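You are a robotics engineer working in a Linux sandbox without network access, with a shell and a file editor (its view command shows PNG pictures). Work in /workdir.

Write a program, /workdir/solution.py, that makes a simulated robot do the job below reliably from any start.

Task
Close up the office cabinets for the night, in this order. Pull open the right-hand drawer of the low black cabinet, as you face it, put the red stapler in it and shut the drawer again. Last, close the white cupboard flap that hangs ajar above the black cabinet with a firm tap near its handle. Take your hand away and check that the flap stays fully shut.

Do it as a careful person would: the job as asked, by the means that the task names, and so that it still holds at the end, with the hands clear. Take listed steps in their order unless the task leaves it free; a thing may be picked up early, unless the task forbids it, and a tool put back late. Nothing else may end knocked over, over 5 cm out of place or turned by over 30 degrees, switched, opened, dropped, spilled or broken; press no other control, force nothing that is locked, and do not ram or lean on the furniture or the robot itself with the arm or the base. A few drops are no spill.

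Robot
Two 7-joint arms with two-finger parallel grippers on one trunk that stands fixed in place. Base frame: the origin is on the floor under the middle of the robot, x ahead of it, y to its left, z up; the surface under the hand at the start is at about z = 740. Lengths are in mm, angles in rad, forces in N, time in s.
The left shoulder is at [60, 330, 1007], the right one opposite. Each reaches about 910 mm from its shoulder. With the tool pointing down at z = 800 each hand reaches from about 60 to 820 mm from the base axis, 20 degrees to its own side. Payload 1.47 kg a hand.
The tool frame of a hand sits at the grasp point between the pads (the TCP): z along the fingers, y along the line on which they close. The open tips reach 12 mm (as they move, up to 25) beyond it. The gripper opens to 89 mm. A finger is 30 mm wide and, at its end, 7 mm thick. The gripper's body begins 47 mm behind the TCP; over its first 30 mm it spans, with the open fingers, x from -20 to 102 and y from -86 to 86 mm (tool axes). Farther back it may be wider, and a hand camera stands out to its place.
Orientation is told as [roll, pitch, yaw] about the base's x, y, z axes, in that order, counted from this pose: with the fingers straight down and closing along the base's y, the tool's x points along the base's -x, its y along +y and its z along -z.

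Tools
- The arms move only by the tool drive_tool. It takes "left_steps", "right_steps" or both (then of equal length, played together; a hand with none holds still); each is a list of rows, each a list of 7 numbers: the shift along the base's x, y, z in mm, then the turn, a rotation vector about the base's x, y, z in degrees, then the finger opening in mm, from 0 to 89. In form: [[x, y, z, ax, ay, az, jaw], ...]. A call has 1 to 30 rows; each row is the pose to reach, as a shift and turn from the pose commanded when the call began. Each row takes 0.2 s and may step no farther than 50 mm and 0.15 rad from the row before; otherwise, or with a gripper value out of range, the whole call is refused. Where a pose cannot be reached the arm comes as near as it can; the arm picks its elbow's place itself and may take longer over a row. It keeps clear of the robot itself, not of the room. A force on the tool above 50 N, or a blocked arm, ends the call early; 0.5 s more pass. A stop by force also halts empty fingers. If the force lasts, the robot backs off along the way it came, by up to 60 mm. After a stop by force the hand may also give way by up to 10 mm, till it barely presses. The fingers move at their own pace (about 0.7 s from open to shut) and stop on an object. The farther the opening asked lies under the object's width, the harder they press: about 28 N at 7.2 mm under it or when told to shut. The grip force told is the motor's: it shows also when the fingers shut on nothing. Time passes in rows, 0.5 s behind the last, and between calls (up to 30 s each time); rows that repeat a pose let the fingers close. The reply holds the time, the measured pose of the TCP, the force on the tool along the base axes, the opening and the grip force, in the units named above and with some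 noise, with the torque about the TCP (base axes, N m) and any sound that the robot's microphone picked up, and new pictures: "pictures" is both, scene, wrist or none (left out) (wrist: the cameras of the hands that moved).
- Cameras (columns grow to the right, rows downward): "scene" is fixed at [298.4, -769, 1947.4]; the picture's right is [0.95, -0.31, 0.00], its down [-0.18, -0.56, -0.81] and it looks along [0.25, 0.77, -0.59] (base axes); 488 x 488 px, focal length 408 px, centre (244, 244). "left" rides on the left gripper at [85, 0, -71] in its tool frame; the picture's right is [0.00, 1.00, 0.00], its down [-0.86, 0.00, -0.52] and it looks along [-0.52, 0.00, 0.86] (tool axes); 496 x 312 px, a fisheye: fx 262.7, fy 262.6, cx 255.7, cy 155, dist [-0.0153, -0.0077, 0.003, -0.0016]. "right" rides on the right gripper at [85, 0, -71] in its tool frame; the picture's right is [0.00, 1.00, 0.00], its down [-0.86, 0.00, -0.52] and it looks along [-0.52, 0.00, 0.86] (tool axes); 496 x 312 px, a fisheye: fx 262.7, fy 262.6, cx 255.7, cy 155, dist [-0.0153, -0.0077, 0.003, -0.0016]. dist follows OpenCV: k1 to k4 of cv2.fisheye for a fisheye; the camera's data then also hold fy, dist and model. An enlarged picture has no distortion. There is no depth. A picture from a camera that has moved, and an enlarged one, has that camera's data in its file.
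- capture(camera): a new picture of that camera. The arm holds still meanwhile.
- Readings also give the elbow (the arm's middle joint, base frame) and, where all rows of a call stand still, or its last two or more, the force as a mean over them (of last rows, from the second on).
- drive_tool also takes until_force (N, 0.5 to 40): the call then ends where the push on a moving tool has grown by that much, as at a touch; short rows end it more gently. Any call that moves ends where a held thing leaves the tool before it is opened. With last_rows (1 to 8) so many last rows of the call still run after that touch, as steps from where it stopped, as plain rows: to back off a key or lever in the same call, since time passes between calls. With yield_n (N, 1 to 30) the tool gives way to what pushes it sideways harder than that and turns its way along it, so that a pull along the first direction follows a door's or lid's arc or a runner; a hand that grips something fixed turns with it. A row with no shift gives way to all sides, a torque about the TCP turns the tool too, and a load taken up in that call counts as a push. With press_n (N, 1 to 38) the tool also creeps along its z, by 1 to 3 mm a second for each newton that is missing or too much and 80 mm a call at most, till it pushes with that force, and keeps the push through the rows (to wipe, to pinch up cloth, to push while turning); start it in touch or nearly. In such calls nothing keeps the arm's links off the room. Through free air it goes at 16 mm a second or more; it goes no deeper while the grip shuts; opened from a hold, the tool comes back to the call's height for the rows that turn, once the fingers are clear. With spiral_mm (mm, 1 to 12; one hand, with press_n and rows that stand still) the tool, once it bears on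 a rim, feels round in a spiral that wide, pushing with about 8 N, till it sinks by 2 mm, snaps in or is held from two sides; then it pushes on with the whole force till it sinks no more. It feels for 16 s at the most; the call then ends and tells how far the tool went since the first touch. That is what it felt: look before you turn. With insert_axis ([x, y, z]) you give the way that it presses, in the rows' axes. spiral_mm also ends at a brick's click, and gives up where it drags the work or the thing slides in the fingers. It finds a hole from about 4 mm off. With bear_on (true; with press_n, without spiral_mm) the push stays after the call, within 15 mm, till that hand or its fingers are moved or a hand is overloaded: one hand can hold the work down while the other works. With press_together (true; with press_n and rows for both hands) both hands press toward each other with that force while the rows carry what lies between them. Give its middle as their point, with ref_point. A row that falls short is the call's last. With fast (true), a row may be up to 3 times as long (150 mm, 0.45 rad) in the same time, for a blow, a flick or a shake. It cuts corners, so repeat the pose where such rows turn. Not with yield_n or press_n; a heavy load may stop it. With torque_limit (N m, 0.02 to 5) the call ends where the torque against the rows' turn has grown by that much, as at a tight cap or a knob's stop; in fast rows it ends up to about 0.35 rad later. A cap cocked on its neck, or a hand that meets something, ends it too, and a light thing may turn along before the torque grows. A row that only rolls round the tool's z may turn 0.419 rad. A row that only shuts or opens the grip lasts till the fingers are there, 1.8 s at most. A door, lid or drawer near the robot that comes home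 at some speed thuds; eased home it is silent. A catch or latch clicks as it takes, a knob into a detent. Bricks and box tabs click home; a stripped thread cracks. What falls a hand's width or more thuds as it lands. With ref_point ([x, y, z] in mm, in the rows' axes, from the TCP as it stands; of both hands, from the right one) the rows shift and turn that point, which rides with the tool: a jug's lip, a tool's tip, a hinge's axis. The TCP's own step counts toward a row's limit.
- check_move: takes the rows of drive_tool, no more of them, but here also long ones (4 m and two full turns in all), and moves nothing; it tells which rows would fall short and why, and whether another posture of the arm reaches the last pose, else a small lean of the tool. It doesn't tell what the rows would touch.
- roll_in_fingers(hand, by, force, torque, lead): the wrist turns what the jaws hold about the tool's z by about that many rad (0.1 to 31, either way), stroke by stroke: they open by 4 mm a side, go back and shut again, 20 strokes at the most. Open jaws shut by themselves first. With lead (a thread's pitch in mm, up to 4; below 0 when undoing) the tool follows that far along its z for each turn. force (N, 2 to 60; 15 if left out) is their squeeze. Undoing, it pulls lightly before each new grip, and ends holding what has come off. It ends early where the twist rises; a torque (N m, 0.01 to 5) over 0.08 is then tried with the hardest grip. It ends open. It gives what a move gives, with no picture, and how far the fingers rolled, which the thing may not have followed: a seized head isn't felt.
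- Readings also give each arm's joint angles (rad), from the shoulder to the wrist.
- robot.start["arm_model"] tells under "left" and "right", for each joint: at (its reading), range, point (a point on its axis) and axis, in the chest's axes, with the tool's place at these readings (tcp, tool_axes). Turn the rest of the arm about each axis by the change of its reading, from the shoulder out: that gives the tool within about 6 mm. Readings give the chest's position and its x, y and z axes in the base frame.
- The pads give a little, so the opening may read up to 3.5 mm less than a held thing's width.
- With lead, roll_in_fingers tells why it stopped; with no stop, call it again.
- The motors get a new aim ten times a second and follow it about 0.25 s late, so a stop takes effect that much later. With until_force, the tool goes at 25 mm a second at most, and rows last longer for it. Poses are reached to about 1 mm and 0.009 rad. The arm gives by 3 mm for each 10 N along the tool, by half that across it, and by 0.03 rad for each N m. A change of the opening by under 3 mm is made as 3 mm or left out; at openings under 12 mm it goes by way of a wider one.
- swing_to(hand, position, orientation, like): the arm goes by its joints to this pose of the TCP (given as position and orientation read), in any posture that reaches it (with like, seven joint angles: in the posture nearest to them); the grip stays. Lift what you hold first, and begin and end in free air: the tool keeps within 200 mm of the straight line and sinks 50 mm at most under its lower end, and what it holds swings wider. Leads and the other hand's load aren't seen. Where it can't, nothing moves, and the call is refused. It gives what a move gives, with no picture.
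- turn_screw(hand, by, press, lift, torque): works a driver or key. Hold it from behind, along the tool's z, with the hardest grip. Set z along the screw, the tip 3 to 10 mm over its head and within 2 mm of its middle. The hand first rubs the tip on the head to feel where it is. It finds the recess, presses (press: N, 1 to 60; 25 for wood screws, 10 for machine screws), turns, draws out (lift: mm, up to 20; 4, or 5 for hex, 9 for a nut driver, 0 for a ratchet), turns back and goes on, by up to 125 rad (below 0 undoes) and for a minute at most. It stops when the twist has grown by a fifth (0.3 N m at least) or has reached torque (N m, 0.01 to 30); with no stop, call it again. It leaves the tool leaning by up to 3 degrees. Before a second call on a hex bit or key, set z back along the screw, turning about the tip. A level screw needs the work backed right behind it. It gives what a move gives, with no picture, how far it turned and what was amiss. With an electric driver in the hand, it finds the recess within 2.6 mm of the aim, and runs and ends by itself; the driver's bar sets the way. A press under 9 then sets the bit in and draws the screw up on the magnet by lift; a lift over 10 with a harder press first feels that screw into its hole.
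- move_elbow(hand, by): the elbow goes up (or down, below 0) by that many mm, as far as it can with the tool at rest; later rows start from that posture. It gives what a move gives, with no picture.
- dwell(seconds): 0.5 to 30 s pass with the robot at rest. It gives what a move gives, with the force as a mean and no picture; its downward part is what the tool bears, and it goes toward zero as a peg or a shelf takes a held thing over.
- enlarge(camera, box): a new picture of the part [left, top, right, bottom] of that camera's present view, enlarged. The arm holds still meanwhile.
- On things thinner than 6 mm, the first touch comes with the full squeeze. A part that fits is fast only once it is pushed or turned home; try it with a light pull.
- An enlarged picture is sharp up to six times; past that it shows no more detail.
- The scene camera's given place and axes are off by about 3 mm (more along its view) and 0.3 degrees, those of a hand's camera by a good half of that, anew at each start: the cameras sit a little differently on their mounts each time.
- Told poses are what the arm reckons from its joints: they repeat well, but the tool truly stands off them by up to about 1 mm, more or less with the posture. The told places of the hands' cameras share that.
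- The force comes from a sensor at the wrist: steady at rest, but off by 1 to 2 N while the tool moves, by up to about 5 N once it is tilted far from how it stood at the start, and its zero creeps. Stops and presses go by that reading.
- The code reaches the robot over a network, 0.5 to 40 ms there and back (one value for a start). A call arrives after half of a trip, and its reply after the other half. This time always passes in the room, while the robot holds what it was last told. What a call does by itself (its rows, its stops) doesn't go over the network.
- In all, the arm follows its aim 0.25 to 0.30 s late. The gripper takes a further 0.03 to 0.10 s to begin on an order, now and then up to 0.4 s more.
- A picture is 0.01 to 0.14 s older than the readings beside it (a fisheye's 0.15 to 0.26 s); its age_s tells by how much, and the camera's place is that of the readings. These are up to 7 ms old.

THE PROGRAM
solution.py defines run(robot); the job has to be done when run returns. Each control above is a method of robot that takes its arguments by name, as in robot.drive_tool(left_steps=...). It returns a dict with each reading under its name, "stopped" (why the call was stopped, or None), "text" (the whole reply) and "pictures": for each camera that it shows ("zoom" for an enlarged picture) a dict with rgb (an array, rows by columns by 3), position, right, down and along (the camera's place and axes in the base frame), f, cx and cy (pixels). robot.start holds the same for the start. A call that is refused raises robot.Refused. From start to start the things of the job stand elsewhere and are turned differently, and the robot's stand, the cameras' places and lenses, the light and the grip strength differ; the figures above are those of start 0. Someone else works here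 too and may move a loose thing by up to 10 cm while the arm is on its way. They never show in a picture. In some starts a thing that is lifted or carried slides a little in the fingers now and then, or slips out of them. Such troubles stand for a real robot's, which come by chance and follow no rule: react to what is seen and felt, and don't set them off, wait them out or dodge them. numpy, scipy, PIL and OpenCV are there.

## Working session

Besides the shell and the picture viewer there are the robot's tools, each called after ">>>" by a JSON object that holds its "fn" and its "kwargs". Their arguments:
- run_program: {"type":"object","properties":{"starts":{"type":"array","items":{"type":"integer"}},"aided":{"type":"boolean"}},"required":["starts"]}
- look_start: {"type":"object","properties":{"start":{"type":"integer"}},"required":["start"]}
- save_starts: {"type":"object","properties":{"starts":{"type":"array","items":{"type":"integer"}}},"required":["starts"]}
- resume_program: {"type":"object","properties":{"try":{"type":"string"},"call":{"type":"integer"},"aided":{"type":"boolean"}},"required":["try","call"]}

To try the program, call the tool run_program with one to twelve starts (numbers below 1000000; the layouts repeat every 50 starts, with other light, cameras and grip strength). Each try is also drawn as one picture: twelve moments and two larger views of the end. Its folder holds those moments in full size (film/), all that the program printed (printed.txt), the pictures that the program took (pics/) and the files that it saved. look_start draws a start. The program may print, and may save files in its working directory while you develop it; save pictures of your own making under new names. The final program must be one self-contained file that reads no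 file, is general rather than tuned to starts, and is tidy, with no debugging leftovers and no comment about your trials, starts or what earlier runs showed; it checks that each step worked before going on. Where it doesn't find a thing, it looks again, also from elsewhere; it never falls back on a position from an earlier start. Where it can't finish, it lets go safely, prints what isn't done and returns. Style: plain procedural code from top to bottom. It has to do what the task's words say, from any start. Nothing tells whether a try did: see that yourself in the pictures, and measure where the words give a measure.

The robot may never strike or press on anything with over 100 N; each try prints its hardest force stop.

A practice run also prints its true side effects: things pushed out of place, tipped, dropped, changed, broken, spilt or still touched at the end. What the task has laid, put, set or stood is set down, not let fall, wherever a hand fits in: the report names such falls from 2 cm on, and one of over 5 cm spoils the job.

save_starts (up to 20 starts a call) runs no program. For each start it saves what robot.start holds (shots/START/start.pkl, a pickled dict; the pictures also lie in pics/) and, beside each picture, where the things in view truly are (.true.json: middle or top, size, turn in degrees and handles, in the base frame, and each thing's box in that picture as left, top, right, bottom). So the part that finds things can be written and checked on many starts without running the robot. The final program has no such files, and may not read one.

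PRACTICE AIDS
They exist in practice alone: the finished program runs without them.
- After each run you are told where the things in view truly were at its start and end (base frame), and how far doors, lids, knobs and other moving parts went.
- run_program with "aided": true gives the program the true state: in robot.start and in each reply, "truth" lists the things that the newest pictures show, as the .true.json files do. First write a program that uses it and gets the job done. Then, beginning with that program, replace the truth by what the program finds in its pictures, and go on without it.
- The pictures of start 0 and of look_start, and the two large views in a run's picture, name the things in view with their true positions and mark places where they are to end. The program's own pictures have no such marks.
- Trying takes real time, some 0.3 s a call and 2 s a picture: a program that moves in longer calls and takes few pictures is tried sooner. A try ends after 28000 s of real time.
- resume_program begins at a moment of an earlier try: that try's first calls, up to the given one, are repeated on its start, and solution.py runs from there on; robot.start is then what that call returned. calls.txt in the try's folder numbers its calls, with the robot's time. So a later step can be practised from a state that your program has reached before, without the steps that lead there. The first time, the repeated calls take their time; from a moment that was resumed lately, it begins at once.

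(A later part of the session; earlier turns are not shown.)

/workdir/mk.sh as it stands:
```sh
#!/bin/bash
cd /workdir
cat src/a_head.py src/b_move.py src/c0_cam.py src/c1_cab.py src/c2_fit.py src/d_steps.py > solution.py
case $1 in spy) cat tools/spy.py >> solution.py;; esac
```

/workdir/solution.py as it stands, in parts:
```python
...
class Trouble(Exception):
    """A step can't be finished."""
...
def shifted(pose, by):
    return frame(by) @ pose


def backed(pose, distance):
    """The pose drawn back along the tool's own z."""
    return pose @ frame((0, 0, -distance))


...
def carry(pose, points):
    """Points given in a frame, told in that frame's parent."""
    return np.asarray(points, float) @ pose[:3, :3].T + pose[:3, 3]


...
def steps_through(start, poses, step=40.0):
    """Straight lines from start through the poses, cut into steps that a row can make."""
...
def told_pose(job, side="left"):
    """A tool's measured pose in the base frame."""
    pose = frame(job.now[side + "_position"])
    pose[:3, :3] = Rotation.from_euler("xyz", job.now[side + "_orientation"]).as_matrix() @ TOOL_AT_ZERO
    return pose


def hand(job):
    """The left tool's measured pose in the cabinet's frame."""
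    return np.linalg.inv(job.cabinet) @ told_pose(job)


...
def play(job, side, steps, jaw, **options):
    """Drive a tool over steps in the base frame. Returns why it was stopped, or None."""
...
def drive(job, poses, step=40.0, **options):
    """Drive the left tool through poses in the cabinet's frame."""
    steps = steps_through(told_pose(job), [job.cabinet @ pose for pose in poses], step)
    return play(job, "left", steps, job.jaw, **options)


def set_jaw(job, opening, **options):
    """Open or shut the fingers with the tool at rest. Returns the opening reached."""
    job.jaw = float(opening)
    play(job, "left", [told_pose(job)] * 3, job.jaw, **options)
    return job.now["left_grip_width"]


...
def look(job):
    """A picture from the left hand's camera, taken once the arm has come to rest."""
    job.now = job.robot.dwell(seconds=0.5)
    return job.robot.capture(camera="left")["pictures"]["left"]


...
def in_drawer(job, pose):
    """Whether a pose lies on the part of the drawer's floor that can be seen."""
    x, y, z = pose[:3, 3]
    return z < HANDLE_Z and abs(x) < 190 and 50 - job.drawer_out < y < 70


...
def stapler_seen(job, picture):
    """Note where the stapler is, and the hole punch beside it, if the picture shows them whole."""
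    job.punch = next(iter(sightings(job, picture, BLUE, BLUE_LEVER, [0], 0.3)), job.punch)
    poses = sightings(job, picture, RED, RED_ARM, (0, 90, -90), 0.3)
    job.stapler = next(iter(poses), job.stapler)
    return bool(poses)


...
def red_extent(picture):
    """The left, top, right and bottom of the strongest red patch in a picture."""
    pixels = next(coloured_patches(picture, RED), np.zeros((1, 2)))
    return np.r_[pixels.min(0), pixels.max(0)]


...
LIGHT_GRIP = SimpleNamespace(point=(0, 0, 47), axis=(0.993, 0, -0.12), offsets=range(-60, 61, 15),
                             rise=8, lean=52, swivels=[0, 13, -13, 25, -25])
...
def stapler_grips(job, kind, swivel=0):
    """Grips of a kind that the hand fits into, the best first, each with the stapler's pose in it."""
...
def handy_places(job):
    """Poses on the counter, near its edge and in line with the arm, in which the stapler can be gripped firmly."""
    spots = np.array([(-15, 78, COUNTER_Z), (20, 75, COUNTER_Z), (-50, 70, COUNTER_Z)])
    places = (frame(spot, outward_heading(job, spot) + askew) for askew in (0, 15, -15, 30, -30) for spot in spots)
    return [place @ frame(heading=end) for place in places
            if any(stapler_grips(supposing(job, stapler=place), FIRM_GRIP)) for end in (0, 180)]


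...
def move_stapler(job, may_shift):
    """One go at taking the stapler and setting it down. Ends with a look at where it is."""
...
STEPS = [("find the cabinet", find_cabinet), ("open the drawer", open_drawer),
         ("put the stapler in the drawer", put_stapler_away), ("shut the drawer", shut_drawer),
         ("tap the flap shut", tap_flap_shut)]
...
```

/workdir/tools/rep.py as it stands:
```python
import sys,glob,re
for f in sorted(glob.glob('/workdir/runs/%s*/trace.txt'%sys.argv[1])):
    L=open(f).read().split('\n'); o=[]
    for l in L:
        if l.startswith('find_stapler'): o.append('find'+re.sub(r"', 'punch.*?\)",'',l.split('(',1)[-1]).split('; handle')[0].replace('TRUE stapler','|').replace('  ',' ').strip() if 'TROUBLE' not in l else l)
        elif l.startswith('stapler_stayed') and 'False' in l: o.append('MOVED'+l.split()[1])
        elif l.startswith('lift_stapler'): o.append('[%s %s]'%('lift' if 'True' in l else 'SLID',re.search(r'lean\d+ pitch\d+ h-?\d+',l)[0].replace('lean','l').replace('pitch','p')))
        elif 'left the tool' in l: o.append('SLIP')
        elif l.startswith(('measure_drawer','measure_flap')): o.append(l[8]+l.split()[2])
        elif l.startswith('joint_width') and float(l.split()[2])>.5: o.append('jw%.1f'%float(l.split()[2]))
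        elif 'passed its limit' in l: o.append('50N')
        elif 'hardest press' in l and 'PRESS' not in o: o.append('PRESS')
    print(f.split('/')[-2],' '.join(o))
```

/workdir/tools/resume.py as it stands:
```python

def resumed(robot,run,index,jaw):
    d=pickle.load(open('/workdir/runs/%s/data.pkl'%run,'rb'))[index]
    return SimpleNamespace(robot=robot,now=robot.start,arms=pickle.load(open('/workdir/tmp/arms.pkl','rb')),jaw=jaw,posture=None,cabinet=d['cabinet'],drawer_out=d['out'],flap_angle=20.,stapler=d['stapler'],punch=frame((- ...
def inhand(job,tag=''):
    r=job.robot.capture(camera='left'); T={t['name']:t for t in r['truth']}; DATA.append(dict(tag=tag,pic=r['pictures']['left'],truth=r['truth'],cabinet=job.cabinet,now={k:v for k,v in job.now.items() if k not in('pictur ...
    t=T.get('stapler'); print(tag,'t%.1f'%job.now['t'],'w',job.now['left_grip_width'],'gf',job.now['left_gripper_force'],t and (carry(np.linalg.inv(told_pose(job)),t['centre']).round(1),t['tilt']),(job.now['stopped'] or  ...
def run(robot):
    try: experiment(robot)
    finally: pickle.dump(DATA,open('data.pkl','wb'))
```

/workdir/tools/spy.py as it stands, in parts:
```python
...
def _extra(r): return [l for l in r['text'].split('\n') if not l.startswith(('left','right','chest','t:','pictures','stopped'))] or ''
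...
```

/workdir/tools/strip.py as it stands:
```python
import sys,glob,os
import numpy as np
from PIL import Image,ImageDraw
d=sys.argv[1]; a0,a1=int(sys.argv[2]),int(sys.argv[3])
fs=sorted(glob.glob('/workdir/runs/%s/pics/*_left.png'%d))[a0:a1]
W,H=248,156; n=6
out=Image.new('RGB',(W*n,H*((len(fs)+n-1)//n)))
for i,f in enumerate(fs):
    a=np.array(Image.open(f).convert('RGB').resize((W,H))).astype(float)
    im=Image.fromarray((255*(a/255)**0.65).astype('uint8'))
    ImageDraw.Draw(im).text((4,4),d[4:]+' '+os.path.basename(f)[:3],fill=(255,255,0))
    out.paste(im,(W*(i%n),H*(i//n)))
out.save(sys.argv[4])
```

```bash
cd /workdir && ./mk.sh spy && cat tools/resume.py >> solution.py && cat >> solution.py <<'E'
def experiment(robot):
    job=resumed(robot,'033_start107',5,80.)
    job.posture=np.array([1.1,0.1,-0.4,1.7,-1.,0.7,1.2])
    stapler_seen(job,look(job))
    for attempt in range(12):
        move_stapler(job, may_shift=attempt < 7)
        if in_drawer(job, job.stapler): print('in drawer'); break
E
```

```text
(no output)
```

>>> {"fn": "resume_program", "kwargs": {"try": "033_start107", "call": 29, "aided": true}}

```text
start 107: the program ran to its end; ended at 151 s after 66 calls; force stops 0; side effects: none; picture: runs/034_start107/film.png
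truly, at the start (base frame, mm): right base drawer middle [899.0, 138.0, 841.0], slid to 0.0 (shut 0.0, open 374.0); stapler middle [851.0, 21.0, 971.0], turned 68.0 degrees; right cupboard flap middle [722.0, 250.0, 1580.0], turned to 20.0 degrees (shut 0.0, open 85.0); price list middle [580.0, 339.0, 959.0], turned 39.0 degrees; service log middle [318.0, 601.0, 961.0], turned 45.0 degrees; colour meter middle [477.0, -432.0, 855.0], turned -105.0 degrees
truly, at the end (base frame, mm): right base drawer middle [689.0, -72.0, 841.0], slid to 297.0 (shut 0.0, open 374.0); stapler middle [685.0, -71.0, 828.0], turned 0.0 degrees; inside of the right base drawer top [735.0, -26.0, 812.0], turned -45.0 degrees; right cupboard flap middle [722.0, 250.0, 1580.0], turned to 20.0 degrees (shut 0.0, open 85.0); hole punch lever middle [745.0, 217.0, 1013.0], turned to -0.0 degrees (shut 0.0, open 16.0); stapler arm middle [687.0, -71.0, 853.0], turned to -0.0 degrees (shut 0.0, open 9.0); hole punch middle [750.0, 226.0, 974.0], turned -25.0 degrees; sealed deionised water bottle middle [997.0, -35.0, 1110.0], turned -75.0 degrees; price list middle [580.0, 339.0, 959.0], turned 39.0 degrees
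truly, parts that move: right base drawer slides from 0 (shut) to 374 (open) mm: 0 at the start, 0 to 297 on the way, 297 at the end; right cupboard flap turns from 0 (shut) to 85 (open) degrees: 20 at the start, 20 to 20 on the way, 20 at the end; stapler arm turns from 0 (shut) to 9 (open) degrees: -0 at the start, -0 to 3.2 on the way, -0 at the end; hole punch lever turns from 0 (shut) to 16 (open) degrees: -0 at the start, -0 to -0 on the way, -0 at the end; middle base drawer slides from 0 (shut) to 374 (open) mm: 0 at the start, 0 to 0 on the way, 0 at the end; right base door turns from 0 (shut) to 100 (open) degrees: 0 at the start, 0 to 0 on the way, 0 at the end
in drawer
```

```bash
cd /workdir && ./mk.sh; grep -v "stapler_seen" runs/034_start107/trace.txt | sed 's/; handle.*//; s/ q \[[^]]*\]//; s/ T \[[^]]*\]//' | cut -c1-200 | head -42; python3 tools/strip.py 034_start107 0 30 tmp/a.png
```

```text
   play l t65 n19 [  41.   25. 1067.] miss 1 F [-1.8 -0.5 -0.1] w 79.7   
stapler_stayed #1 True [117. 128. 955.] h79 r0 TRUE stapler [121. 130. 955.] h81 r0 tilt 0
   play l t70 n2 [  64.   41. 1031.] miss 1 F [-1.5 -0.1 -0.2] w 79.7 {'until_force': 4}  
stapler_stayed #2 True [118. 129. 955.] h78 r0 TRUE stapler [121. 130. 955.] h81 r0 tilt 0
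   play l t73 n2 [  98.   66. 1013.] miss 0 F [-1.7 -0.3  0. ] w 79.7 {'until_force': 4}  
stapler_stayed #3 True [119. 131. 955.] h78 r0 TRUE stapler [121. 130. 955.] h81 r0 tilt 0
   play l t76 n3 [  98.   66. 1013.] miss 1 F [-2.3 -1.4  0.1] w 32.3   
stapler_stayed #4 False [142. 118. 955.] h53 r-0 TRUE stapler [125. 130. 955.] h84 r0 tilt 0
lift_stapler #4 False (array([168,  11, 275, 238]), array([167,  11, 278, 235]), 32.3, 27.8, 'lean47 pitch23 h46') TRUE stapler [125. 130. 955.] h84 r0 tilt 0
   play l t79 n5 [  74.   61. 1011.] miss 136 F [-1.9 -0.2  0. ] w 0.0 {'until_force': 8} stopped in row 1 (left hand): the held thing left the tool; the commanded pose is now the measured o 
   play l t81 n3 [  74.   61. 1011.] miss 0 F [-1.8 -0.4  0. ] w 79.9   
   play l t82 n3 [  12.   21. 1064.] miss 2 F [-2.  -0.4 -0.2] w 79.9   
   play l t84 n7 [ -89. -101. 1192.] miss 2 F [-1.5 -0.2 -0.2] w 88.8   
   play l t87 n1 [ -89. -100. 1191.] miss 1 F [-1.3 -0.4 -0.3] w 88.8   
find_stapler #5  ('[119. 130. 955.] h78 r0', 'punch', '[-168.  162.  955.] h20 r0') TRUE stapler [122. 134. 955.] h79 r0 tilt 0
   play l t93 n8 [  40.   26. 1074.] miss 1 F [-1.3 -0.5  0. ] w 79.9   
stapler_stayed #6 True [119. 132. 955.] h77 r0 TRUE stapler [122. 134. 955.] h79 r0 tilt 0
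   play l t96 n2 [  66.   45. 1035.] miss 1 F [-1.3 -0.4  0.1] w 79.9 {'until_force': 4}  
stapler_stayed #7 True [118. 133. 955.] h77 r0 TRUE stapler [122. 134. 955.] h79 r0 tilt 0
   play l t100 n2 [  97.   71. 1014.] miss 1 F [-1.3 -0.2 -0.4] w 79.9 {'until_force': 4}  
stapler_stayed #8 True [119. 135. 955.] h77 r0 TRUE stapler [122. 134. 955.] h79 r0 tilt 0
   play l t102 n3 [  97.   70. 1013.] miss 1 F [-1.  -0.9 -0.1] w 33.6   
stapler_stayed #9 False [131. 129. 955.] h64 r-0 TRUE stapler [124. 133. 955.] h81 r0 tilt 1
lift_stapler #9 False (array([197,   0, 276, 239]), array([197,   0, 281, 236]), 33.6, 27.6, 'lean49 pitch28 h46') TRUE stapler [124. 133. 955.] h81 r0 tilt 1
   play l t111 n5 [ -69.   37. 1014.] miss 1 F [-0.7 -0.7  0.9] w 32.8 {'until_force': 8}  
   play l t112 n19 [ -70.   38. 1007.] miss 180 F [-0.1  0.1  2.2] w 32.8 {'until_force': 4} stopped in row 2 (left hand): the force on the tool changed by as much as was asked; the commanded p 
   play l t115 n3 [ -69.   38. 1007.] miss 1 F [-1.5 -0.2  0. ] w 79.9   
   play l t116 n4 [-139.   25. 1068.] miss 1 F [-1.5 -0.2  0.1] w 79.9   
   play l t118 n7 [ -90.  -99. 1190.] miss 1 F [-1.1  0.1 -0.3] w 88.8   
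   play l t122 n1 [ -90.  -99. 1189.] miss 1 F [-1.6 -0.   0. ] w 88.8   
find_stapler #10  ('[ -8.  78. 955.] h46 r0', 'punch', '[-167.  162.  955.] h20 r0') TRUE stapler [ -6.  80. 955.] h46 r0 tilt 0
   play l t126 n5 [ -41.   44. 1081.] miss 1 F [-0.6  0.2 -0.1] w 79.9   
stapler_stayed #11 True [ -8.  80. 955.] h46 r0 TRUE stapler [ -6.  80. 955.] h46 r0 tilt 0
   play l t130 n2 [ -28.   61. 1030.] miss 1 F [-0.5 -0.1 -0.4] w 79.9 {'until_force': 4}  
stapler_stayed #12 True [ -7.  80. 955.] h46 r0 TRUE stapler [ -6.  80. 955.] h46 r0 tilt 0
   play l t133 n2 [ -7.  80. 993.] miss 0 F [-0.5 -0.1 -0.1] w 79.9 {'until_force': 4}  
stapler_stayed #13 True [ -9.  80. 955.] h45 r0 TRUE stapler [ -6.  80. 955.] h46 r0 tilt 0
   play l t136 n3 [ -7.  80. 993.] miss 0 F [-0.1  0.1  0.1] w 35.1   
stapler_stayed #14 True [ -8.  79. 955.] h46 r0 TRUE stapler [ -7.  81. 955.] h46 r0 tilt 0
   play l t138 n1 [  -7.   80. 1006.] miss 1 F [-0.4 -0.1 -2.2] w 35.1   
lift_stapler #15 True (array([207,  75, 297, 311]), array([207,  75, 297, 311]), 35.1, 27.8, 'lean0 pitch54 h39') TRUE stapler [ -6.  81. 967.] h46 r0 tilt 0
   play l t143 n13 [   0. -104.  891.] miss 1 F [-0.4 -0.1 -2.5] w 36.4   
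```

View /workdir/tmp/a.png

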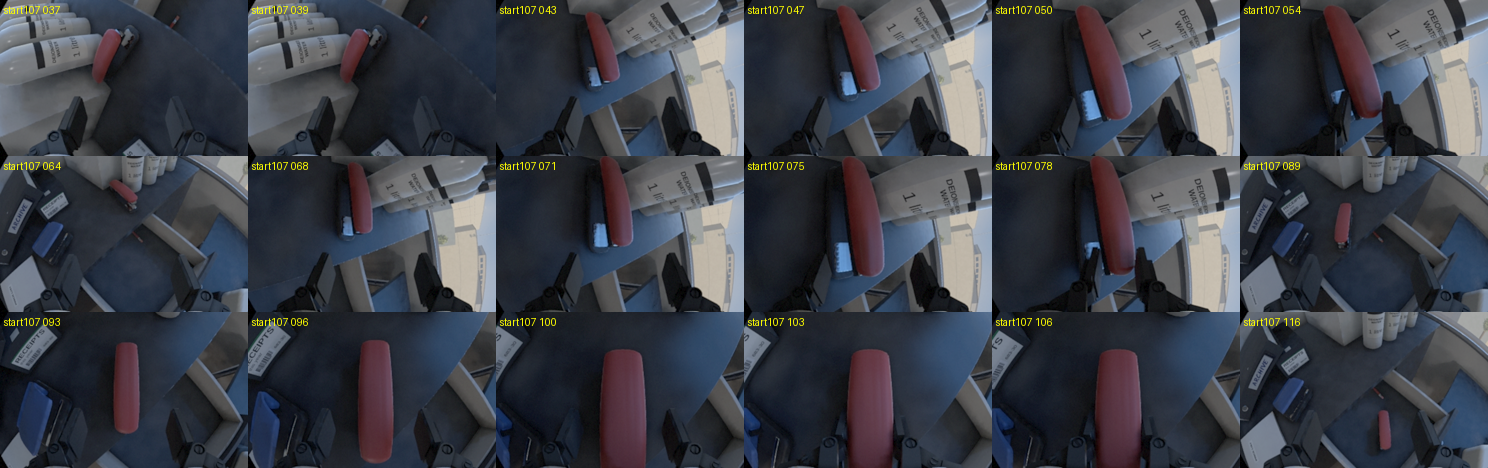

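```bash
cd /workdir && ./mk.sh spy && cat >> solution.py <<'E'
_choices=choices; _count=[0]
def choices(job, may_shift):
    _count[0]+=1
    if _count[0]>1: yield from _choices(job,may_shift); return
    kind=SimpleNamespace(**{**vars(LIGHT_GRIP),'offsets':(-60,60)}); places=handy_places(job)
    for grip,held in islice(stapler_grips(job,kind,0),60): yield grip,held,places
    yield from _choices(job,may_shift)
def shut_drawer(job): raise Trouble('test ends')
STEPS[3]=(STEPS[3][0],shut_drawer)
E
```

```text
(no output)
```

>>> {"fn": "run_program", "kwargs": {"starts": [19,52,60,84], "aided": true}}

```text
start 19: the program ran to its end; ended at 123 s after 83 calls; force stops 0; side effects: stapler was dropped, not set down; stapler was let fall 5 cm into its place; picture: runs/035_start19/film.png
truly, at the start (base frame, mm): right base drawer middle [864.0, 174.0, 841.0], slid to 0.0 (shut 0.0, open 374.0); stapler middle [844.0, 88.0, 971.0], turned -108.0 degrees; right cupboard flap middle [687.0, 285.0, 1580.0], turned to 20.0 degrees (shut 0.0, open 85.0); price list middle [544.0, 375.0, 959.0], turned 39.0 degrees; colour meter middle [442.0, -397.0, 855.0], turned -105.0 degrees; service log middle [283.0, 636.0, 961.0], turned 45.0 degrees; hole punch lever middle [710.0, 252.0, 1013.0], turned to -0.0 degrees (shut 0.0, open 16.0)
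truly, at the end (base frame, mm): right base drawer middle [654.0, -36.0, 841.0], slid to 297.2 (shut 0.0, open 374.0); stapler middle [707.0, -49.0, 828.0], turned 168.0 degrees; inside of the right base drawer top [699.0, 9.0, 812.0], turned -45.0 degrees; right cupboard flap middle [687.0, 285.0, 1580.0], turned to 20.0 degrees (shut 0.0, open 85.0); hole punch lever middle [710.0, 252.0, 1013.0], turned to -0.0 degrees (shut 0.0, open 16.0); hole punch middle [714.0, 262.0, 974.0], turned -25.0 degrees; stapler arm middle [706.0, -49.0, 853.0], turned to -0.0 degrees (shut 0.0, open 9.0); sealed deionised water bottle middle [962.0, 0.0, 1110.0], turned -75.0 degrees; price list middle [544.0, 375.0, 959.0], turned 39.0 degrees; mains cable spool middle [417.0, -785.0, 925.0], turned -135.0 degrees; sealed deionised water bottle middle [1011.0, -66.0, 1110.0], turned -65.0 degrees
truly, parts that move: right base drawer slides from 0 (shut) to 374 (open) mm: 0 at the start, 0 to 297.2 on the way, 297.2 at the end; right cupboard flap turns from 0 (shut) to 85 (open) degrees: 20 at the start, 20 to 20 on the way, 20 at the end; hole punch lever turns from 0 (shut) to 16 (open) degrees: -0 at the start, -0 to -0 on the way, -0 at the end; stapler arm turns from 0 (shut) to 9 (open) degrees: -0 at the start, -0 to 5.7 on the way, -0 at the end; middle base drawer slides from 0 (shut) to 374 (open) mm: 0 at the start, 0 to 0 on the way, 0 at the end; right base door turns from 0 (shut) to 100 (open) degrees: 0 at the start, 0 to 0 on the way, 0 at the end
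Stopped: test ends. Not done: shut the drawer, tap the flap shut.

start 52: the program ran to its end; ended at 128 s after 91 calls; force stops 0; side effects: none; picture: runs/035_start52/film.png
truly, at the start (base frame, mm): right base drawer middle [864.0, 174.0, 841.0], slid to 0.0 (shut 0.0, open 374.0); stapler middle [850.0, 146.0, 971.0], turned -47.0 degrees; right cupboard flap middle [687.0, 285.0, 1580.0], turned to 20.0 degrees (shut 0.0, open 85.0); price list middle [544.0, 375.0, 959.0], turned 39.0 degrees; colour meter middle [442.0, -397.0, 855.0], turned -105.0 degrees; service log middle [283.0, 636.0, 961.0], turned 45.0 degrees; hole punch lever middle [710.0, 252.0, 1013.0], turned to -0.0 degrees (shut 0.0, open 16.0)
truly, at the end (base frame, mm): right base drawer middle [655.0, -35.0, 841.0], slid to 295.6 (shut 0.0, open 374.0); stapler middle [643.0, -44.0, 828.0], turned -19.0 degrees; inside of the right base drawer top [700.0, 10.0, 812.0], turned -45.0 degrees; right cupboard flap middle [687.0, 285.0, 1580.0], turned to 20.0 degrees (shut 0.0, open 85.0); hole punch lever middle [710.0, 252.0, 1013.0], turned to -0.0 degrees (shut 0.0, open 16.0); stapler arm middle [644.0, -44.0, 853.0], turned to -0.0 degrees (shut 0.0, open 9.0); hole punch middle [714.0, 262.0, 974.0], turned -25.0 degrees; sealed deionised water bottle middle [962.0, 0.0, 1110.0], turned -75.0 degrees; price list middle [544.0, 375.0, 959.0], turned 39.0 degrees; mains cable spool middle [417.0, -785.0, 925.0], turned -135.0 degrees; sealed deionised water bottle middle [1011.0, -66.0, 1110.0], turned -65.0 degrees
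truly, parts that move: right base drawer slides from 0 (shut) to 374 (open) mm: 0 at the start, 0 to 295.6 on the way, 295.6 at the end; right cupboard flap turns from 0 (shut) to 85 (open) degrees: 20 at the start, 20 to 20 on the way, 20 at the end; hole punch lever turns from 0 (shut) to 16 (open) degrees: -0 at the start, -0 to -0 on the way, -0 at the end; stapler arm turns from 0 (shut) to 9 (open) degrees: -0 at the start, -0 to 1.4 on the way, -0 at the end; middle base drawer slides from 0 (shut) to 374 (open) mm: 0 at the start, 0 to 0 on the way, 0 at the end; right base door turns from 0 (shut) to 100 (open) degrees: 0 at the start, 0 to 0 on the way, 0 at the end
Stopped: test ends. Not done: shut the drawer, tap the flap shut.

start 60: the program ran to its end; ended at 128 s after 87 calls; force stops 0; side effects: none; picture: runs/035_start60/film.png
truly, at the start (base frame, mm): right base drawer middle [864.0, 174.0, 841.0], slid to 0.0 (shut 0.0, open 374.0); stapler middle [841.0, 83.0, 971.0], turned 91.0 degrees; right cupboard flap middle [687.0, 285.0, 1580.0], turned to 20.0 degrees (shut 0.0, open 85.0); price list middle [544.0, 375.0, 959.0], turned 39.0 degrees; colour meter middle [442.0, -397.0, 855.0], turned -105.0 degrees; service log middle [283.0, 636.0, 961.0], turned 45.0 degrees; hole punch lever middle [710.0, 252.0, 1013.0], turned to -0.0 degrees (shut 0.0, open 16.0)
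truly, at the end (base frame, mm): right base drawer middle [654.0, -36.0, 841.0], slid to 296.1 (shut 0.0, open 374.0); stapler middle [643.0, -47.0, 828.0], turned 160.0 degrees; inside of the right base drawer top [700.0, 10.0, 812.0], turned -45.0 degrees; right cupboard flap middle [687.0, 285.0, 1580.0], turned to 20.0 degrees (shut 0.0, open 85.0); hole punch lever middle [710.0, 252.0, 1013.0], turned to -0.0 degrees (shut 0.0, open 16.0); stapler arm middle [642.0, -46.0, 853.0], turned to -0.0 degrees (shut 0.0, open 9.0); hole punch middle [714.0, 262.0, 974.0], turned -25.0 degrees; sealed deionised water bottle middle [962.0, 0.0, 1110.0], turned -75.0 degrees; price list middle [544.0, 375.0, 959.0], turned 39.0 degrees; mains cable spool middle [417.0, -785.0, 925.0], turned -135.0 degrees; sealed deionised water bottle middle [1011.0, -66.0, 1110.0], turned -65.0 degrees
truly, parts that move: right base drawer slides from 0 (shut) to 374 (open) mm: 0 at the start, 0 to 296.1 on the way, 296.1 at the end; right cupboard flap turns from 0 (shut) to 85 (open) degrees: 20 at the start, 20 to 20 on the way, 20 at the end; hole punch lever turns from 0 (shut) to 16 (open) degrees: -0 at the start, -0 to -0 on the way, -0 at the end; stapler arm turns from 0 (shut) to 9 (open) degrees: -0 at the start, -0 to 0.8 on the way, -0 at the end; middle base drawer slides from 0 (shut) to 374 (open) mm: 0 at the start, 0 to 0 on the way, 0 at the end; right base door turns from 0 (shut) to 100 (open) degrees: 0 at the start, 0 to 0 on the way, 0 at the end
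Stopped: test ends. Not done: shut the drawer, tap the flap shut.

start 84: the program ran to its end; ended at 120 s after 81 calls; force stops 0; side effects: none; picture: runs/035_start84/film.png
truly, at the start (base frame, mm): right base drawer middle [864.0, 174.0, 841.0], slid to 0.0 (shut 0.0, open 374.0); stapler middle [926.0, 144.0, 971.0], turned -120.0 degrees; right cupboard flap middle [687.0, 285.0, 1580.0], turned to 20.0 degrees (shut 0.0, open 85.0); price list middle [544.0, 375.0, 959.0], turned 39.0 degrees; colour meter middle [442.0, -397.0, 855.0], turned -105.0 degrees; service log middle [283.0, 636.0, 961.0], turned 45.0 degrees; hole punch lever middle [710.0, 252.0, 1013.0], turned to -0.0 degrees (shut 0.0, open 16.0)
truly, at the end (base frame, mm): right base drawer middle [653.0, -37.0, 841.0], slid to 298.2 (shut 0.0, open 374.0); stapler middle [641.0, -49.0, 828.0], turned -169.0 degrees; inside of the right base drawer top [699.0, 8.0, 812.0], turned -45.0 degrees; right cupboard flap middle [687.0, 285.0, 1580.0], turned to 20.0 degrees (shut 0.0, open 85.0); hole punch lever middle [710.0, 252.0, 1013.0], turned to -0.0 degrees (shut 0.0, open 16.0); stapler arm middle [640.0, -49.0, 853.0], turned to -0.0 degrees (shut 0.0, open 9.0); hole punch middle [714.0, 262.0, 974.0], turned -25.0 degrees; sealed deionised water bottle middle [962.0, 0.0, 1110.0], turned -75.0 degrees; price list middle [544.0, 375.0, 959.0], turned 39.0 degrees; mains cable spool middle [417.0, -785.0, 925.0], turned -135.0 degrees
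truly, parts that move: right base drawer slides from 0 (shut) to 374 (open) mm: 0 at the start, 0 to 298.2 on the way, 298.2 at the end; right cupboard flap turns from 0 (shut) to 85 (open) degrees: 20 at the start, 20 to 20 on the way, 20 at the end; hole punch lever turns from 0 (shut) to 16 (open) degrees: -0 at the start, -0 to -0 on the way, -0 at the end; stapler arm turns from 0 (shut) to 9 (open) degrees: -0 at the start, -0 to 1.2 on the way, -0 at the end; middle base drawer slides from 0 (shut) to 374 (open) mm: 0 at the start, 0 to 0 on the way, 0 at the end; right base door turns from 0 (shut) to 100 (open) degrees: 0 at the start, 0 to 0 on the way, 0 at the end
Stopped: test ends. Not done: shut the drawer, tap the flap shut.
```

```bash
cd /workdir && ./mk.sh; python3 tools/rep.py 035 | sed 's/| \[[^]]*\] h[-0-9]* r[-0-9]* tilt [0-9]*//g'; grep -v "stapler_seen" runs/035_start19/trace.txt | sed 's/; handle.*//; s/ q \[[^]]*\]//; s/ T \[[^]]*\]//' | cut -c1-230 | sed -n 15,52p | grep -v "stayed.*True"; python3 tools/strip.py 035_start19 3 21 tmp/a.png
```

```text
035_start19 d295.7 find'[ 46. 131. 955.] h-62 r0  MOVED#4 find'[-22. 140. 955.] h-77 r0  [lift l14 p54 h50] find'[ 21. 74. 955.] h-155 r0  [lift l0 p62 h33] find'[ 46. -60. 812.] h-147 r0 
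035_start52 d295.6 find'[ 7. 176. 955.] h-1 r0  [lift l24 p62 h67] SLIP find'[ 4. 157. 955.] h4 r0  [lift l13 p54 h60] find'[-20. 82. 955.] h27 r0  [lift l0 p72 h30] find'[ -4. -103. 812.] h27 r0 
035_start60 d297.0 find'[ 47. 128. 955.] h-27 r0  MOVED#3 find'[ 48. 128. 955.] h-28 r0  MOVED#6 [lift l27 p43 h53] find'[-16. 82. 955.] h-155 r0  [lift l0 p72 h29] find'[ -2. -106. 812.] h-155 r0 
035_start84 d297.7 find'[ 67. 225. 955.] h-75 r0  find'[ 34. 190. 955.] h-87 r0  [lift l27 p43 h52] find'[-14. 76. 955.] h-124 r0  [lift l3 p72 h31] find'[  0. -107. 812.] h-124 r0 
find_stapler #2  ('[ 46. 131. 955.] h-62 r0', 'punch', '[-168.  164.  955.] h20 r0') TRUE stapler [ 46. 132. 955.] h-63 r0 tilt 0
   play l t48 n10 [  33.   46. 1091.] miss 1 F [-1.  -0.8  0.8] w 80.0   
   play l t52 n2 [  46.   61. 1039.] miss 1 F [-0.6 -1.1  1.3] w 80.0 {'until_force': 4}  
stapler_stayed #4 False [ 45. 133. 955.] h-63 r0 TRUE stapler [-22. 142. 955.] h-78 r0 tilt 0
   play l t54 n2 [  32.   46. 1090.] miss 1 F [-0.1 -1.1  1. ] w 80.0   
   play l t58 n10 [ -89. -100. 1189.] miss 1 F [-0.3 -1.1  2. ] w 88.8   
   play l t59 n1 [ -91. -101. 1190.] miss 1 F [-0.3 -0.8  2.1] w 88.8   
find_stapler #6  ('[-22. 140. 955.] h-77 r0', 'punch', '[-169.  165.  955.] h19 r0') TRUE stapler [-22. 142. 955.] h-78 r0 tilt 0
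   play l t64 n8 [ -29.   91. 1094.] miss 1 F [ 0.1 -2.1  2.2] w 80.0   
   play l t68 n2 [ -28.  114. 1042.] miss 0 F [-0.4 -1.1  0.8] w 80.0 {'until_force': 4}  
   play l t72 n2 [ -23.  140. 1006.] miss 1 F [-0.1 -0.9  1. ] w 80.0 {'until_force': 4}  
   play l t74 n3 [ -23.  140. 1006.] miss 0 F [ 0.2 -0.9  0.9] w 36.4   
   play l t76 n1 [ -23.  140. 1017.] miss 1 F [-0.3 -0.8 -1.4] w 36.4   
lift_stapler #11 True (array([211,  70, 298, 311]), array([211,  70, 298, 311]), 36.4, 25.7, 'lean14 pitch54 h50') TRUE stapler [-22. 142. 966.] h-78 r0 tilt 0
   play l t81 n18 [  17.   75. 1017.] miss 0 F [-0.6 -0.2 -0.8] w 36.4   
   play l t83 n20 [  17.   75. 1006.] miss 179 F [-1.3 -0.1  0.7] w 36.4 {'until_force': 4} stopped in row 3 (left hand): the force on the tool changed by as much as was asked; the commanded p 
   play l t84 n3 [  17.   75. 1006.] miss 1 F [-0.6 -0.1  1.6] w 79.6   
   play l t86 n4 [ -30.   73. 1094.] miss 1 F [-0.4 -0.1  1.4] w 79.6   
   play l t88 n6 [ -91. -101. 1190.] miss 1 F [-0.1 -0.6  1.8] w 88.4   
   play l t90 n1 [ -91. -100. 1190.] miss 1 F [ 0.  -0.3  2.4] w 88.4   
find_stapler #12  ('[ 21.  74. 955.] h-155 r0', 'punch', '[-168.  165.  955.] h20 r0') TRUE stapler [ 20.  74. 955.] h-154 r0 tilt 0
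   play l t94 n6 [ -13.   57. 1082.] miss 1 F [-0.6 -0.5  1.3] w 79.6   
   play l t98 n2 [   1.   65. 1026.] miss 1 F [-0.4 -0.6  1.3] w 79.6 {'until_force': 4}  
   play l t102 n2 [ 21.  74. 987.] miss 0 F [-0.5 -0.6  1. ] w 79.6 {'until_force': 4}  
   play l t104 n3 [ 21.  74. 987.] miss 0 F [-1.8  0.8  0.9] w 37.6   
   play l t106 n1 [ 21.  75. 999.] miss 0 F [-0.5 -0.5 -0.9] w 37.6   
lift_stapler #17 True (array([202,  57, 311, 311]), array([202,  57, 311, 311]), 37.6, 25.8, 'lean0 pitch62 h33') TRUE stapler [ 20.  74. 967.] h-154 r0 tilt 0
   play l t111 n13 [  10. -103.  911.] miss 29 F [ 6.9  1.8 23.2] w 36.0   
   play l t112 n9 [  11. -103.  907.] miss 80 F [-0.6 -0.1  1.2] w 36.0 {'until_force': 4} stopped in row 2 (left hand): the force on the tool changed by as much as was asked; the commanded p 
```

View /workdir/tmp/a.png

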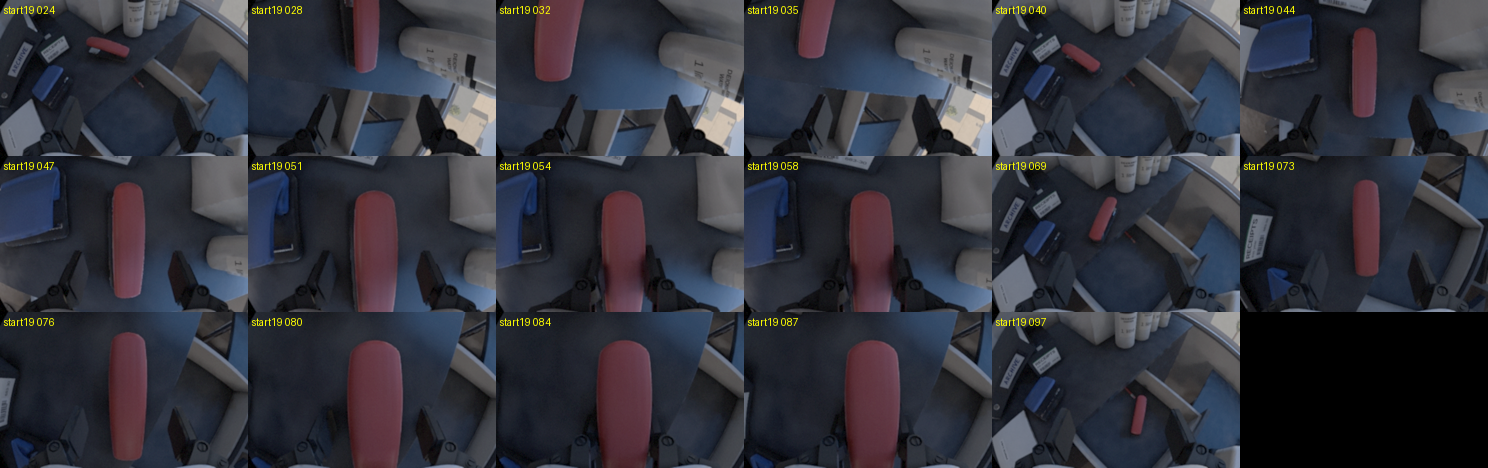

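```bash
cd /workdir && sed -n 68,77p runs/035_start19/calls.txt | tr '\n' ';'; ./mk.sh spy && cat tools/resume.py >> solution.py && cat >> solution.py <<'E'
def tp(job):
    T={t['name']:t for t in DATA[-1]['truth']}
    t,a=T.get('stapler'),T.get('stapler arm'); C=np.linalg.inv(job.cabinet)
    print('  hand',hand(job)[:3,3].round(),'z axis',hand(job)[:3,2].round(2),'F',job.now['left_force'],'stapler',t and (carry(C,t['centre']).round(),t['tilt'],t['foot_top_z']),'arm',a and carry(C,a['centre']).round(),'extent',red_extent(DATA[-1]['pic']))
def experiment(robot):
    job=resumed(robot,'035_start19',17,0.)
    inhand(job,'now'); tp(job)
E
```

```text
68 105.3 s dwell;69 105.3 s capture;70 106.3 s drive_tool;71 107.3 s dwell;72 107.3 s capture;73 110.6 s drive_tool;74 111.7 s drive_tool;75 114.0 s drive_tool;76 115.5 s drive_tool;77 117.5 s drive_tool;
```

>>> {"fn": "resume_program", "kwargs": {"try": "035_start19", "call": 74, "aided": true}}

```text
start 19: the program ran to its end; ended at 112 s after 1 calls; force stops 0; side effects: stapler arm is still touched; picture: runs/036_start19/film.png
truly, at the start (base frame, mm): right base drawer middle [864.0, 174.0, 841.0], slid to 0.0 (shut 0.0, open 374.0); stapler middle [844.0, 88.0, 971.0], turned -108.0 degrees; right cupboard flap middle [687.0, 285.0, 1580.0], turned to 20.0 degrees (shut 0.0, open 85.0); price list middle [544.0, 375.0, 959.0], turned 39.0 degrees; colour meter middle [442.0, -397.0, 855.0], turned -105.0 degrees; service log middle [283.0, 636.0, 961.0], turned 45.0 degrees; hole punch lever middle [710.0, 252.0, 1013.0], turned to -0.0 degrees (shut 0.0, open 16.0)
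truly, at the end (base frame, mm): right base drawer middle [654.0, -36.0, 841.0], slid to 297.2 (shut 0.0, open 374.0); stapler middle [673.0, -48.0, 879.0], turned 165.0 degrees; inside of the right base drawer top [699.0, 9.0, 812.0], turned -45.0 degrees; right cupboard flap middle [687.0, 285.0, 1580.0], turned to 20.0 degrees (shut 0.0, open 85.0); stapler arm middle [655.0, -52.0, 896.0], turned to -0.0 degrees (shut 0.0, open 9.0); pencil middle [856.0, 10.0, 816.0], turned 38.0 degrees; hole punch lever middle [710.0, 252.0, 1013.0], turned to -0.0 degrees (shut 0.0, open 16.0); hole punch middle [714.0, 262.0, 974.0], turned -25.0 degrees; sealed deionised water bottle middle [962.0, 0.0, 1110.0], turned -75.0 degrees; sealed deionised water bottle middle [1011.0, -66.0, 1110.0], turned -65.0 degrees; colour meter middle [442.0, -397.0, 855.0], turned -105.0 degrees; mains cable spool middle [417.0, -785.0, 925.0], turned -135.0 degrees; price list middle [544.0, 375.0, 959.0], turned 39.0 degrees
truly, parts that move: right base drawer slides from 0 (shut) to 374 (open) mm: 0 at the start, 0 to 297.2 on the way, 297.2 at the end; right cupboard flap turns from 0 (shut) to 85 (open) degrees: 20 at the start, 20 to 20 on the way, 20 at the end; hole punch lever turns from 0 (shut) to 16 (open) degrees: -0 at the start, -0 to -0 on the way, -0 at the end; stapler arm turns from 0 (shut) to 9 (open) degrees: -0 at the start, -0 to 5.7 on the way, -0 at the end; middle base drawer slides from 0 (shut) to 374 (open) mm: 0 at the start, 0 to 0 on the way, 0 at the end; right base door turns from 0 (shut) to 100 (open) degrees: 0 at the start, 0 to 0 on the way, 0 at the end
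now t111.7 w 36.0 gf 25.2 (array([  0.2, -11.7,  32.6]), 46) stopped in row 2 (left hand): the force on the tool changed 
  hand [  11. -102.  907.] z axis [ 0.47  0.21 -0.86] F [-0.5, 0.3, 1.2] stapler (array([ 21., -85., 879.]), 46, [813.0, 946.0]) arm [  11. -100.  896.] extent [193  94 308 285]
```

```bash
cd /workdir && cat > tools/exp_head.py <<'E'
def tp(job,tag=''):
    r=job.robot.capture(camera='left'); T={t['name']:t for t in r['truth']}; t=T.get('stapler'); C=np.linalg.inv(job.cabinet)
    print(tag,'t%.1f'%job.now['t'],'hand',hand(job)[:3,3].round(),'z',hand(job)[:3,2].round(2),'F',(np.array(job.now['left_force'])@job.cabinet[:3,:3]).round(1),'w',job.now['left_grip_width'],'| stapler',t and (carry(C,t['centre']).round(),t['tilt'],t['foot_top_z']),red_extent(r['pictures']['left']),(job.now['stopped'] or '')[:70],_extra(job.now) if 't' in job.now else '')
E
./mk.sh spy && cat tools/resume.py tools/exp_head.py >> solution.py && cat >> solution.py <<'E'
def experiment(robot):
    job=resumed(robot,'035_start19',17,0.)
    for k in range(3):
        play(job,'left',[told_pose(job)]*10,0.,press_n=6,yield_n=2,insert_axis=[0,0,-1]); tp(job,'press')
    set_jaw(job,80); tp(job,'open')
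E
```

```text
(no output)
```

>>> {"fn": "resume_program", "kwargs": {"try": "035_start19", "call": 74, "aided": true}}

```text
start 19: the program ran to its end; ended at 122 s after 8 calls; force stops 0; side effects: none; picture: runs/037_start19/film.png
truly, at the start (base frame, mm): right base drawer middle [864.0, 174.0, 841.0], slid to 0.0 (shut 0.0, open 374.0); stapler middle [844.0, 88.0, 971.0], turned -108.0 degrees; right cupboard flap middle [687.0, 285.0, 1580.0], turned to 20.0 degrees (shut 0.0, open 85.0); price list middle [544.0, 375.0, 959.0], turned 39.0 degrees; colour meter middle [442.0, -397.0, 855.0], turned -105.0 degrees; service log middle [283.0, 636.0, 961.0], turned 45.0 degrees; hole punch lever middle [710.0, 252.0, 1013.0], turned to -0.0 degrees (shut 0.0, open 16.0)
truly, at the end (base frame, mm): right base drawer middle [654.0, -37.0, 841.0], slid to 297.3 (shut 0.0, open 374.0); stapler middle [700.0, -81.0, 831.0], turned 171.0 degrees; inside of the right base drawer top [699.0, 9.0, 812.0], turned -45.0 degrees; right cupboard flap middle [687.0, 285.0, 1580.0], turned to 20.0 degrees (shut 0.0, open 85.0); stapler arm middle [694.0, -106.0, 830.0], turned to -0.0 degrees (shut 0.0, open 9.0); pencil middle [856.0, 10.0, 816.0], turned 38.0 degrees; hole punch lever middle [710.0, 252.0, 1013.0], turned to -0.0 degrees (shut 0.0, open 16.0); hole punch middle [714.0, 262.0, 974.0], turned -25.0 degrees; sealed deionised water bottle middle [962.0, 0.0, 1110.0], turned -75.0 degrees; colour meter middle [442.0, -397.0, 855.0], turned -105.0 degrees; sealed deionised water bottle middle [1011.0, -66.0, 1110.0], turned -65.0 degrees; mains cable spool middle [417.0, -785.0, 925.0], turned -135.0 degrees; price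 list middle [544.0, 375.0, 959.0], turned 39.0 degrees
truly, parts that move: right base drawer slides from 0 (shut) to 374 (open) mm: 0 at the start, 0 to 297.3 on the way, 297.3 at the end; right cupboard flap turns from 0 (shut) to 85 (open) degrees: 20 at the start, 20 to 20 on the way, 20 at the end; hole punch lever turns from 0 (shut) to 16 (open) degrees: -0 at the start, -0 to -0 on the way, -0 at the end; stapler arm turns from 0 (shut) to 9 (open) degrees: -0 at the start, -0 to -0 on the way, -0 at the end
press t114.3 hand [  12. -102.  902.] z [ 0.46  0.21 -0.86] F [-0.3  0.3  5.4] w 36.0 | stapler (array([ 22., -84., 874.]), 46, [808.0, 940.0]) [193  94 308 286]  
press t116.9 hand [  12. -102.  901.] z [ 0.46  0.21 -0.86] F [ 0.5 -0.1  5.2] w 36.0 | stapler (array([ 22., -84., 874.]), 46, [808.0, 940.0]) [193  94 308 286]  
press t119.5 hand [  12. -102.  901.] z [ 0.46  0.2  -0.87] F [0.1 0.7 5.8] w 36.0 | stapler (array([ 22., -84., 873.]), 45, [808.0, 939.0]) [193  94 308 286]  
open t122.2 hand [  12. -102.  901.] z [ 0.45  0.21 -0.87] F [-0.8 -0.1  1. ] w 79.6 | stapler (array([ 64., -89., 831.]), 91, [811.0, 850.0]) [292  25 332 227]
```

```bash
cd /workdir && ./mk.sh spy && cat tools/resume.py tools/exp_head.py >> solution.py && cat >> solution.py <<'E'
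def rel(job,tag):
    r=job.robot.capture(camera='left'); T={t['name']:t for t in r['truth']}; t,a=T['stapler'],T.get('stapler arm'); H=np.linalg.inv(told_pose(job))
    c=carry(H,t['centre']); u=carry(H,a['centre'])-c if a else np.zeros(3)
    print(tag,'t%.1f'%job.now['t'],hand(job)[:3,3].round(),'w',job.now['left_grip_width'],'Fz',job.now['left_force'][2],'centre',c.round(),'up',u.round(),'tilt',t['tilt'],t['foot_top_z'],red_extent(r['pictures']['left']),(job.now['stopped'] or '')[:40])
def experiment(robot):
    job=resumed(robot,'035_start19',17,0.)
    rel(job,'start'); h=hand(job)
    down=shifted(h,(-21,-178,-115)); over=shifted(h,(-21,-178,0))
    steps=steps_through(told_pose(job),[job.cabinet@over,job.cabinet@down],25.)
    for a,b in ((0,3),(3,6),(6,8),(8,10)):
        play(job,'left',steps[a:b],0.); rel(job,b)
E
```

```text
(no output)
```

>>> {"fn": "resume_program", "kwargs": {"try": "035_start19", "call": 72, "aided": true}}

```text
start 19: the program ran to its end; ended at 112 s after 9 calls; force stops 0; side effects: stapler arm is still touched; picture: runs/038_start19/film.png
truly, at the start (base frame, mm): right base drawer middle [864.0, 174.0, 841.0], slid to 0.0 (shut 0.0, open 374.0); stapler middle [844.0, 88.0, 971.0], turned -108.0 degrees; right cupboard flap middle [687.0, 285.0, 1580.0], turned to 20.0 degrees (shut 0.0, open 85.0); price list middle [544.0, 375.0, 959.0], turned 39.0 degrees; colour meter middle [442.0, -397.0, 855.0], turned -105.0 degrees; service log middle [283.0, 636.0, 961.0], turned 45.0 degrees; hole punch lever middle [710.0, 252.0, 1013.0], turned to -0.0 degrees (shut 0.0, open 16.0)
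truly, at the end (base frame, mm): right base drawer middle [654.0, -36.0, 841.0], slid to 296.7 (shut 0.0, open 374.0); stapler middle [648.0, -42.0, 920.0], turned 163.0 degrees; inside of the right base drawer top [700.0, 9.0, 812.0], turned -45.0 degrees; right cupboard flap middle [687.0, 285.0, 1580.0], turned to 20.0 degrees (shut 0.0, open 85.0); stapler arm middle [642.0, -45.0, 944.0], turned to -0.0 degrees (shut 0.0, open 9.0); pencil middle [856.0, 11.0, 816.0], turned 38.0 degrees; hole punch lever middle [710.0, 252.0, 1013.0], turned to -0.0 degrees (shut 0.0, open 16.0); hole punch middle [714.0, 262.0, 974.0], turned -25.0 degrees; sealed deionised water bottle middle [962.0, 0.0, 1110.0], turned -75.0 degrees; sealed deionised water bottle middle [1011.0, -66.0, 1110.0], turned -65.0 degrees; colour meter middle [442.0, -397.0, 855.0], turned -105.0 degrees; price list middle [544.0, 375.0, 959.0], turned 39.0 degrees; mains cable spool middle [417.0, -785.0, 925.0], turned -135.0 degrees
truly, parts that move: right base drawer slides from 0 (shut) to 374 (open) mm: 0 at the start, 0 to 296.7 on the way, 296.7 at the end; right cupboard flap turns from 0 (shut) to 85 (open) degrees: 20 at the start, 20 to 20 on the way, 20 at the end; hole punch lever turns from 0 (shut) to 16 (open) degrees: -0 at the start, -0 to -0 on the way, -0 at the end; stapler arm turns from 0 (shut) to 9 (open) degrees: -0 at the start, -0 to 0.2 on the way, -0 at the end; middle base drawer slides from 0 (shut) to 374 (open) mm: 0 at the start, 0 to 0 on the way, 0 at the end; right base door turns from 0 (shut) to 100 (open) degrees: 0 at the start, 0 to 0 on the way, 0 at the end
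start t107.3 [  21.   74. 1000.] w 37.6 Fz -1.4 centre [-8.  0. 14.] up [ 10.   1. -23.] tilt 0 [967.0, 999.0] [203  57 311 311] 
3 t108.8 [  14.    5. 1003.] w 36.8 Fz 3.3 centre [-15.  -6.  30.] up [  7.   5. -23.] tilt 13 [941.0, 998.0] [208  72 301 311] 
6 t110.1 [  4. -56. 995.] w 36.4 Fz 1.2 centre [-14.  -5.  30.] up [  7.   6. -23.] tilt 13 [935.0, 989.0] [208  71 301 311] 
8 t111.1 [   0. -104. 1001.] w 36.4 Fz 0.6 centre [-14.  -6.  30.] up [  8.   5. -23.] tilt 13 [940.0, 996.0] [208  71 301 311] 
10 t112.1 [   0. -104.  953.] w 36.4 Fz 0.7 centre [-14.  -5.  30.] up [  7.   5. -23.] tilt 13 [892.0, 948.0] [208  71 301 311]
```

```bash
cd /workdir && cat >> tools/exp_head.py <<'E'
def rel(job,tag):
    r=job.robot.capture(camera='left'); T={t['name']:t for t in r['truth']}; t,a=T.get('stapler'),T.get('stapler arm'); H=np.linalg.inv(told_pose(job))
    if t is None: print(tag,'unseen',job.now['left_grip_width'],job.now['stopped']); return
    c=carry(H,t['centre']); u=carry(H,a['centre'])-c if a else np.zeros(3)
    print(tag,'t%.1f'%job.now['t'],hand(job)[:3,3].round(),'w',job.now['left_grip_width'],'Fz',job.now['left_force'][2],'centre',c.round(),'up',u.round(),'tilt',t['tilt'],t['foot_top_z'],red_extent(r['pictures']['left']),(job.now['stopped'] or '')[:50])
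E
./mk.sh spy && cat tools/resume.py tools/exp_head.py >> solution.py && cat >> solution.py <<'E'
def experiment(robot):
    job=resumed(robot,'035_start19',17,0.)
    rel(job,'start'); h=hand(job); up=backed(h,40)
    down=shifted(h,(-21,-178,-95)); over=shifted(h,(-21,-178,up[2,3]-h[2,3]))
    steps=steps_through(told_pose(job),[job.cabinet@p for p in (up,over,down)],25.)
    for a,b in ((0,2),(2,5),(5,10),(10,16)):
        play(job,'left',steps[a:b],0.); rel(job,b)
    drive(job, [shifted(hand(job), (0, 0, -80))], 10.0, until_force=4); rel(job,'touch')
E
```

```text
(no output)
```

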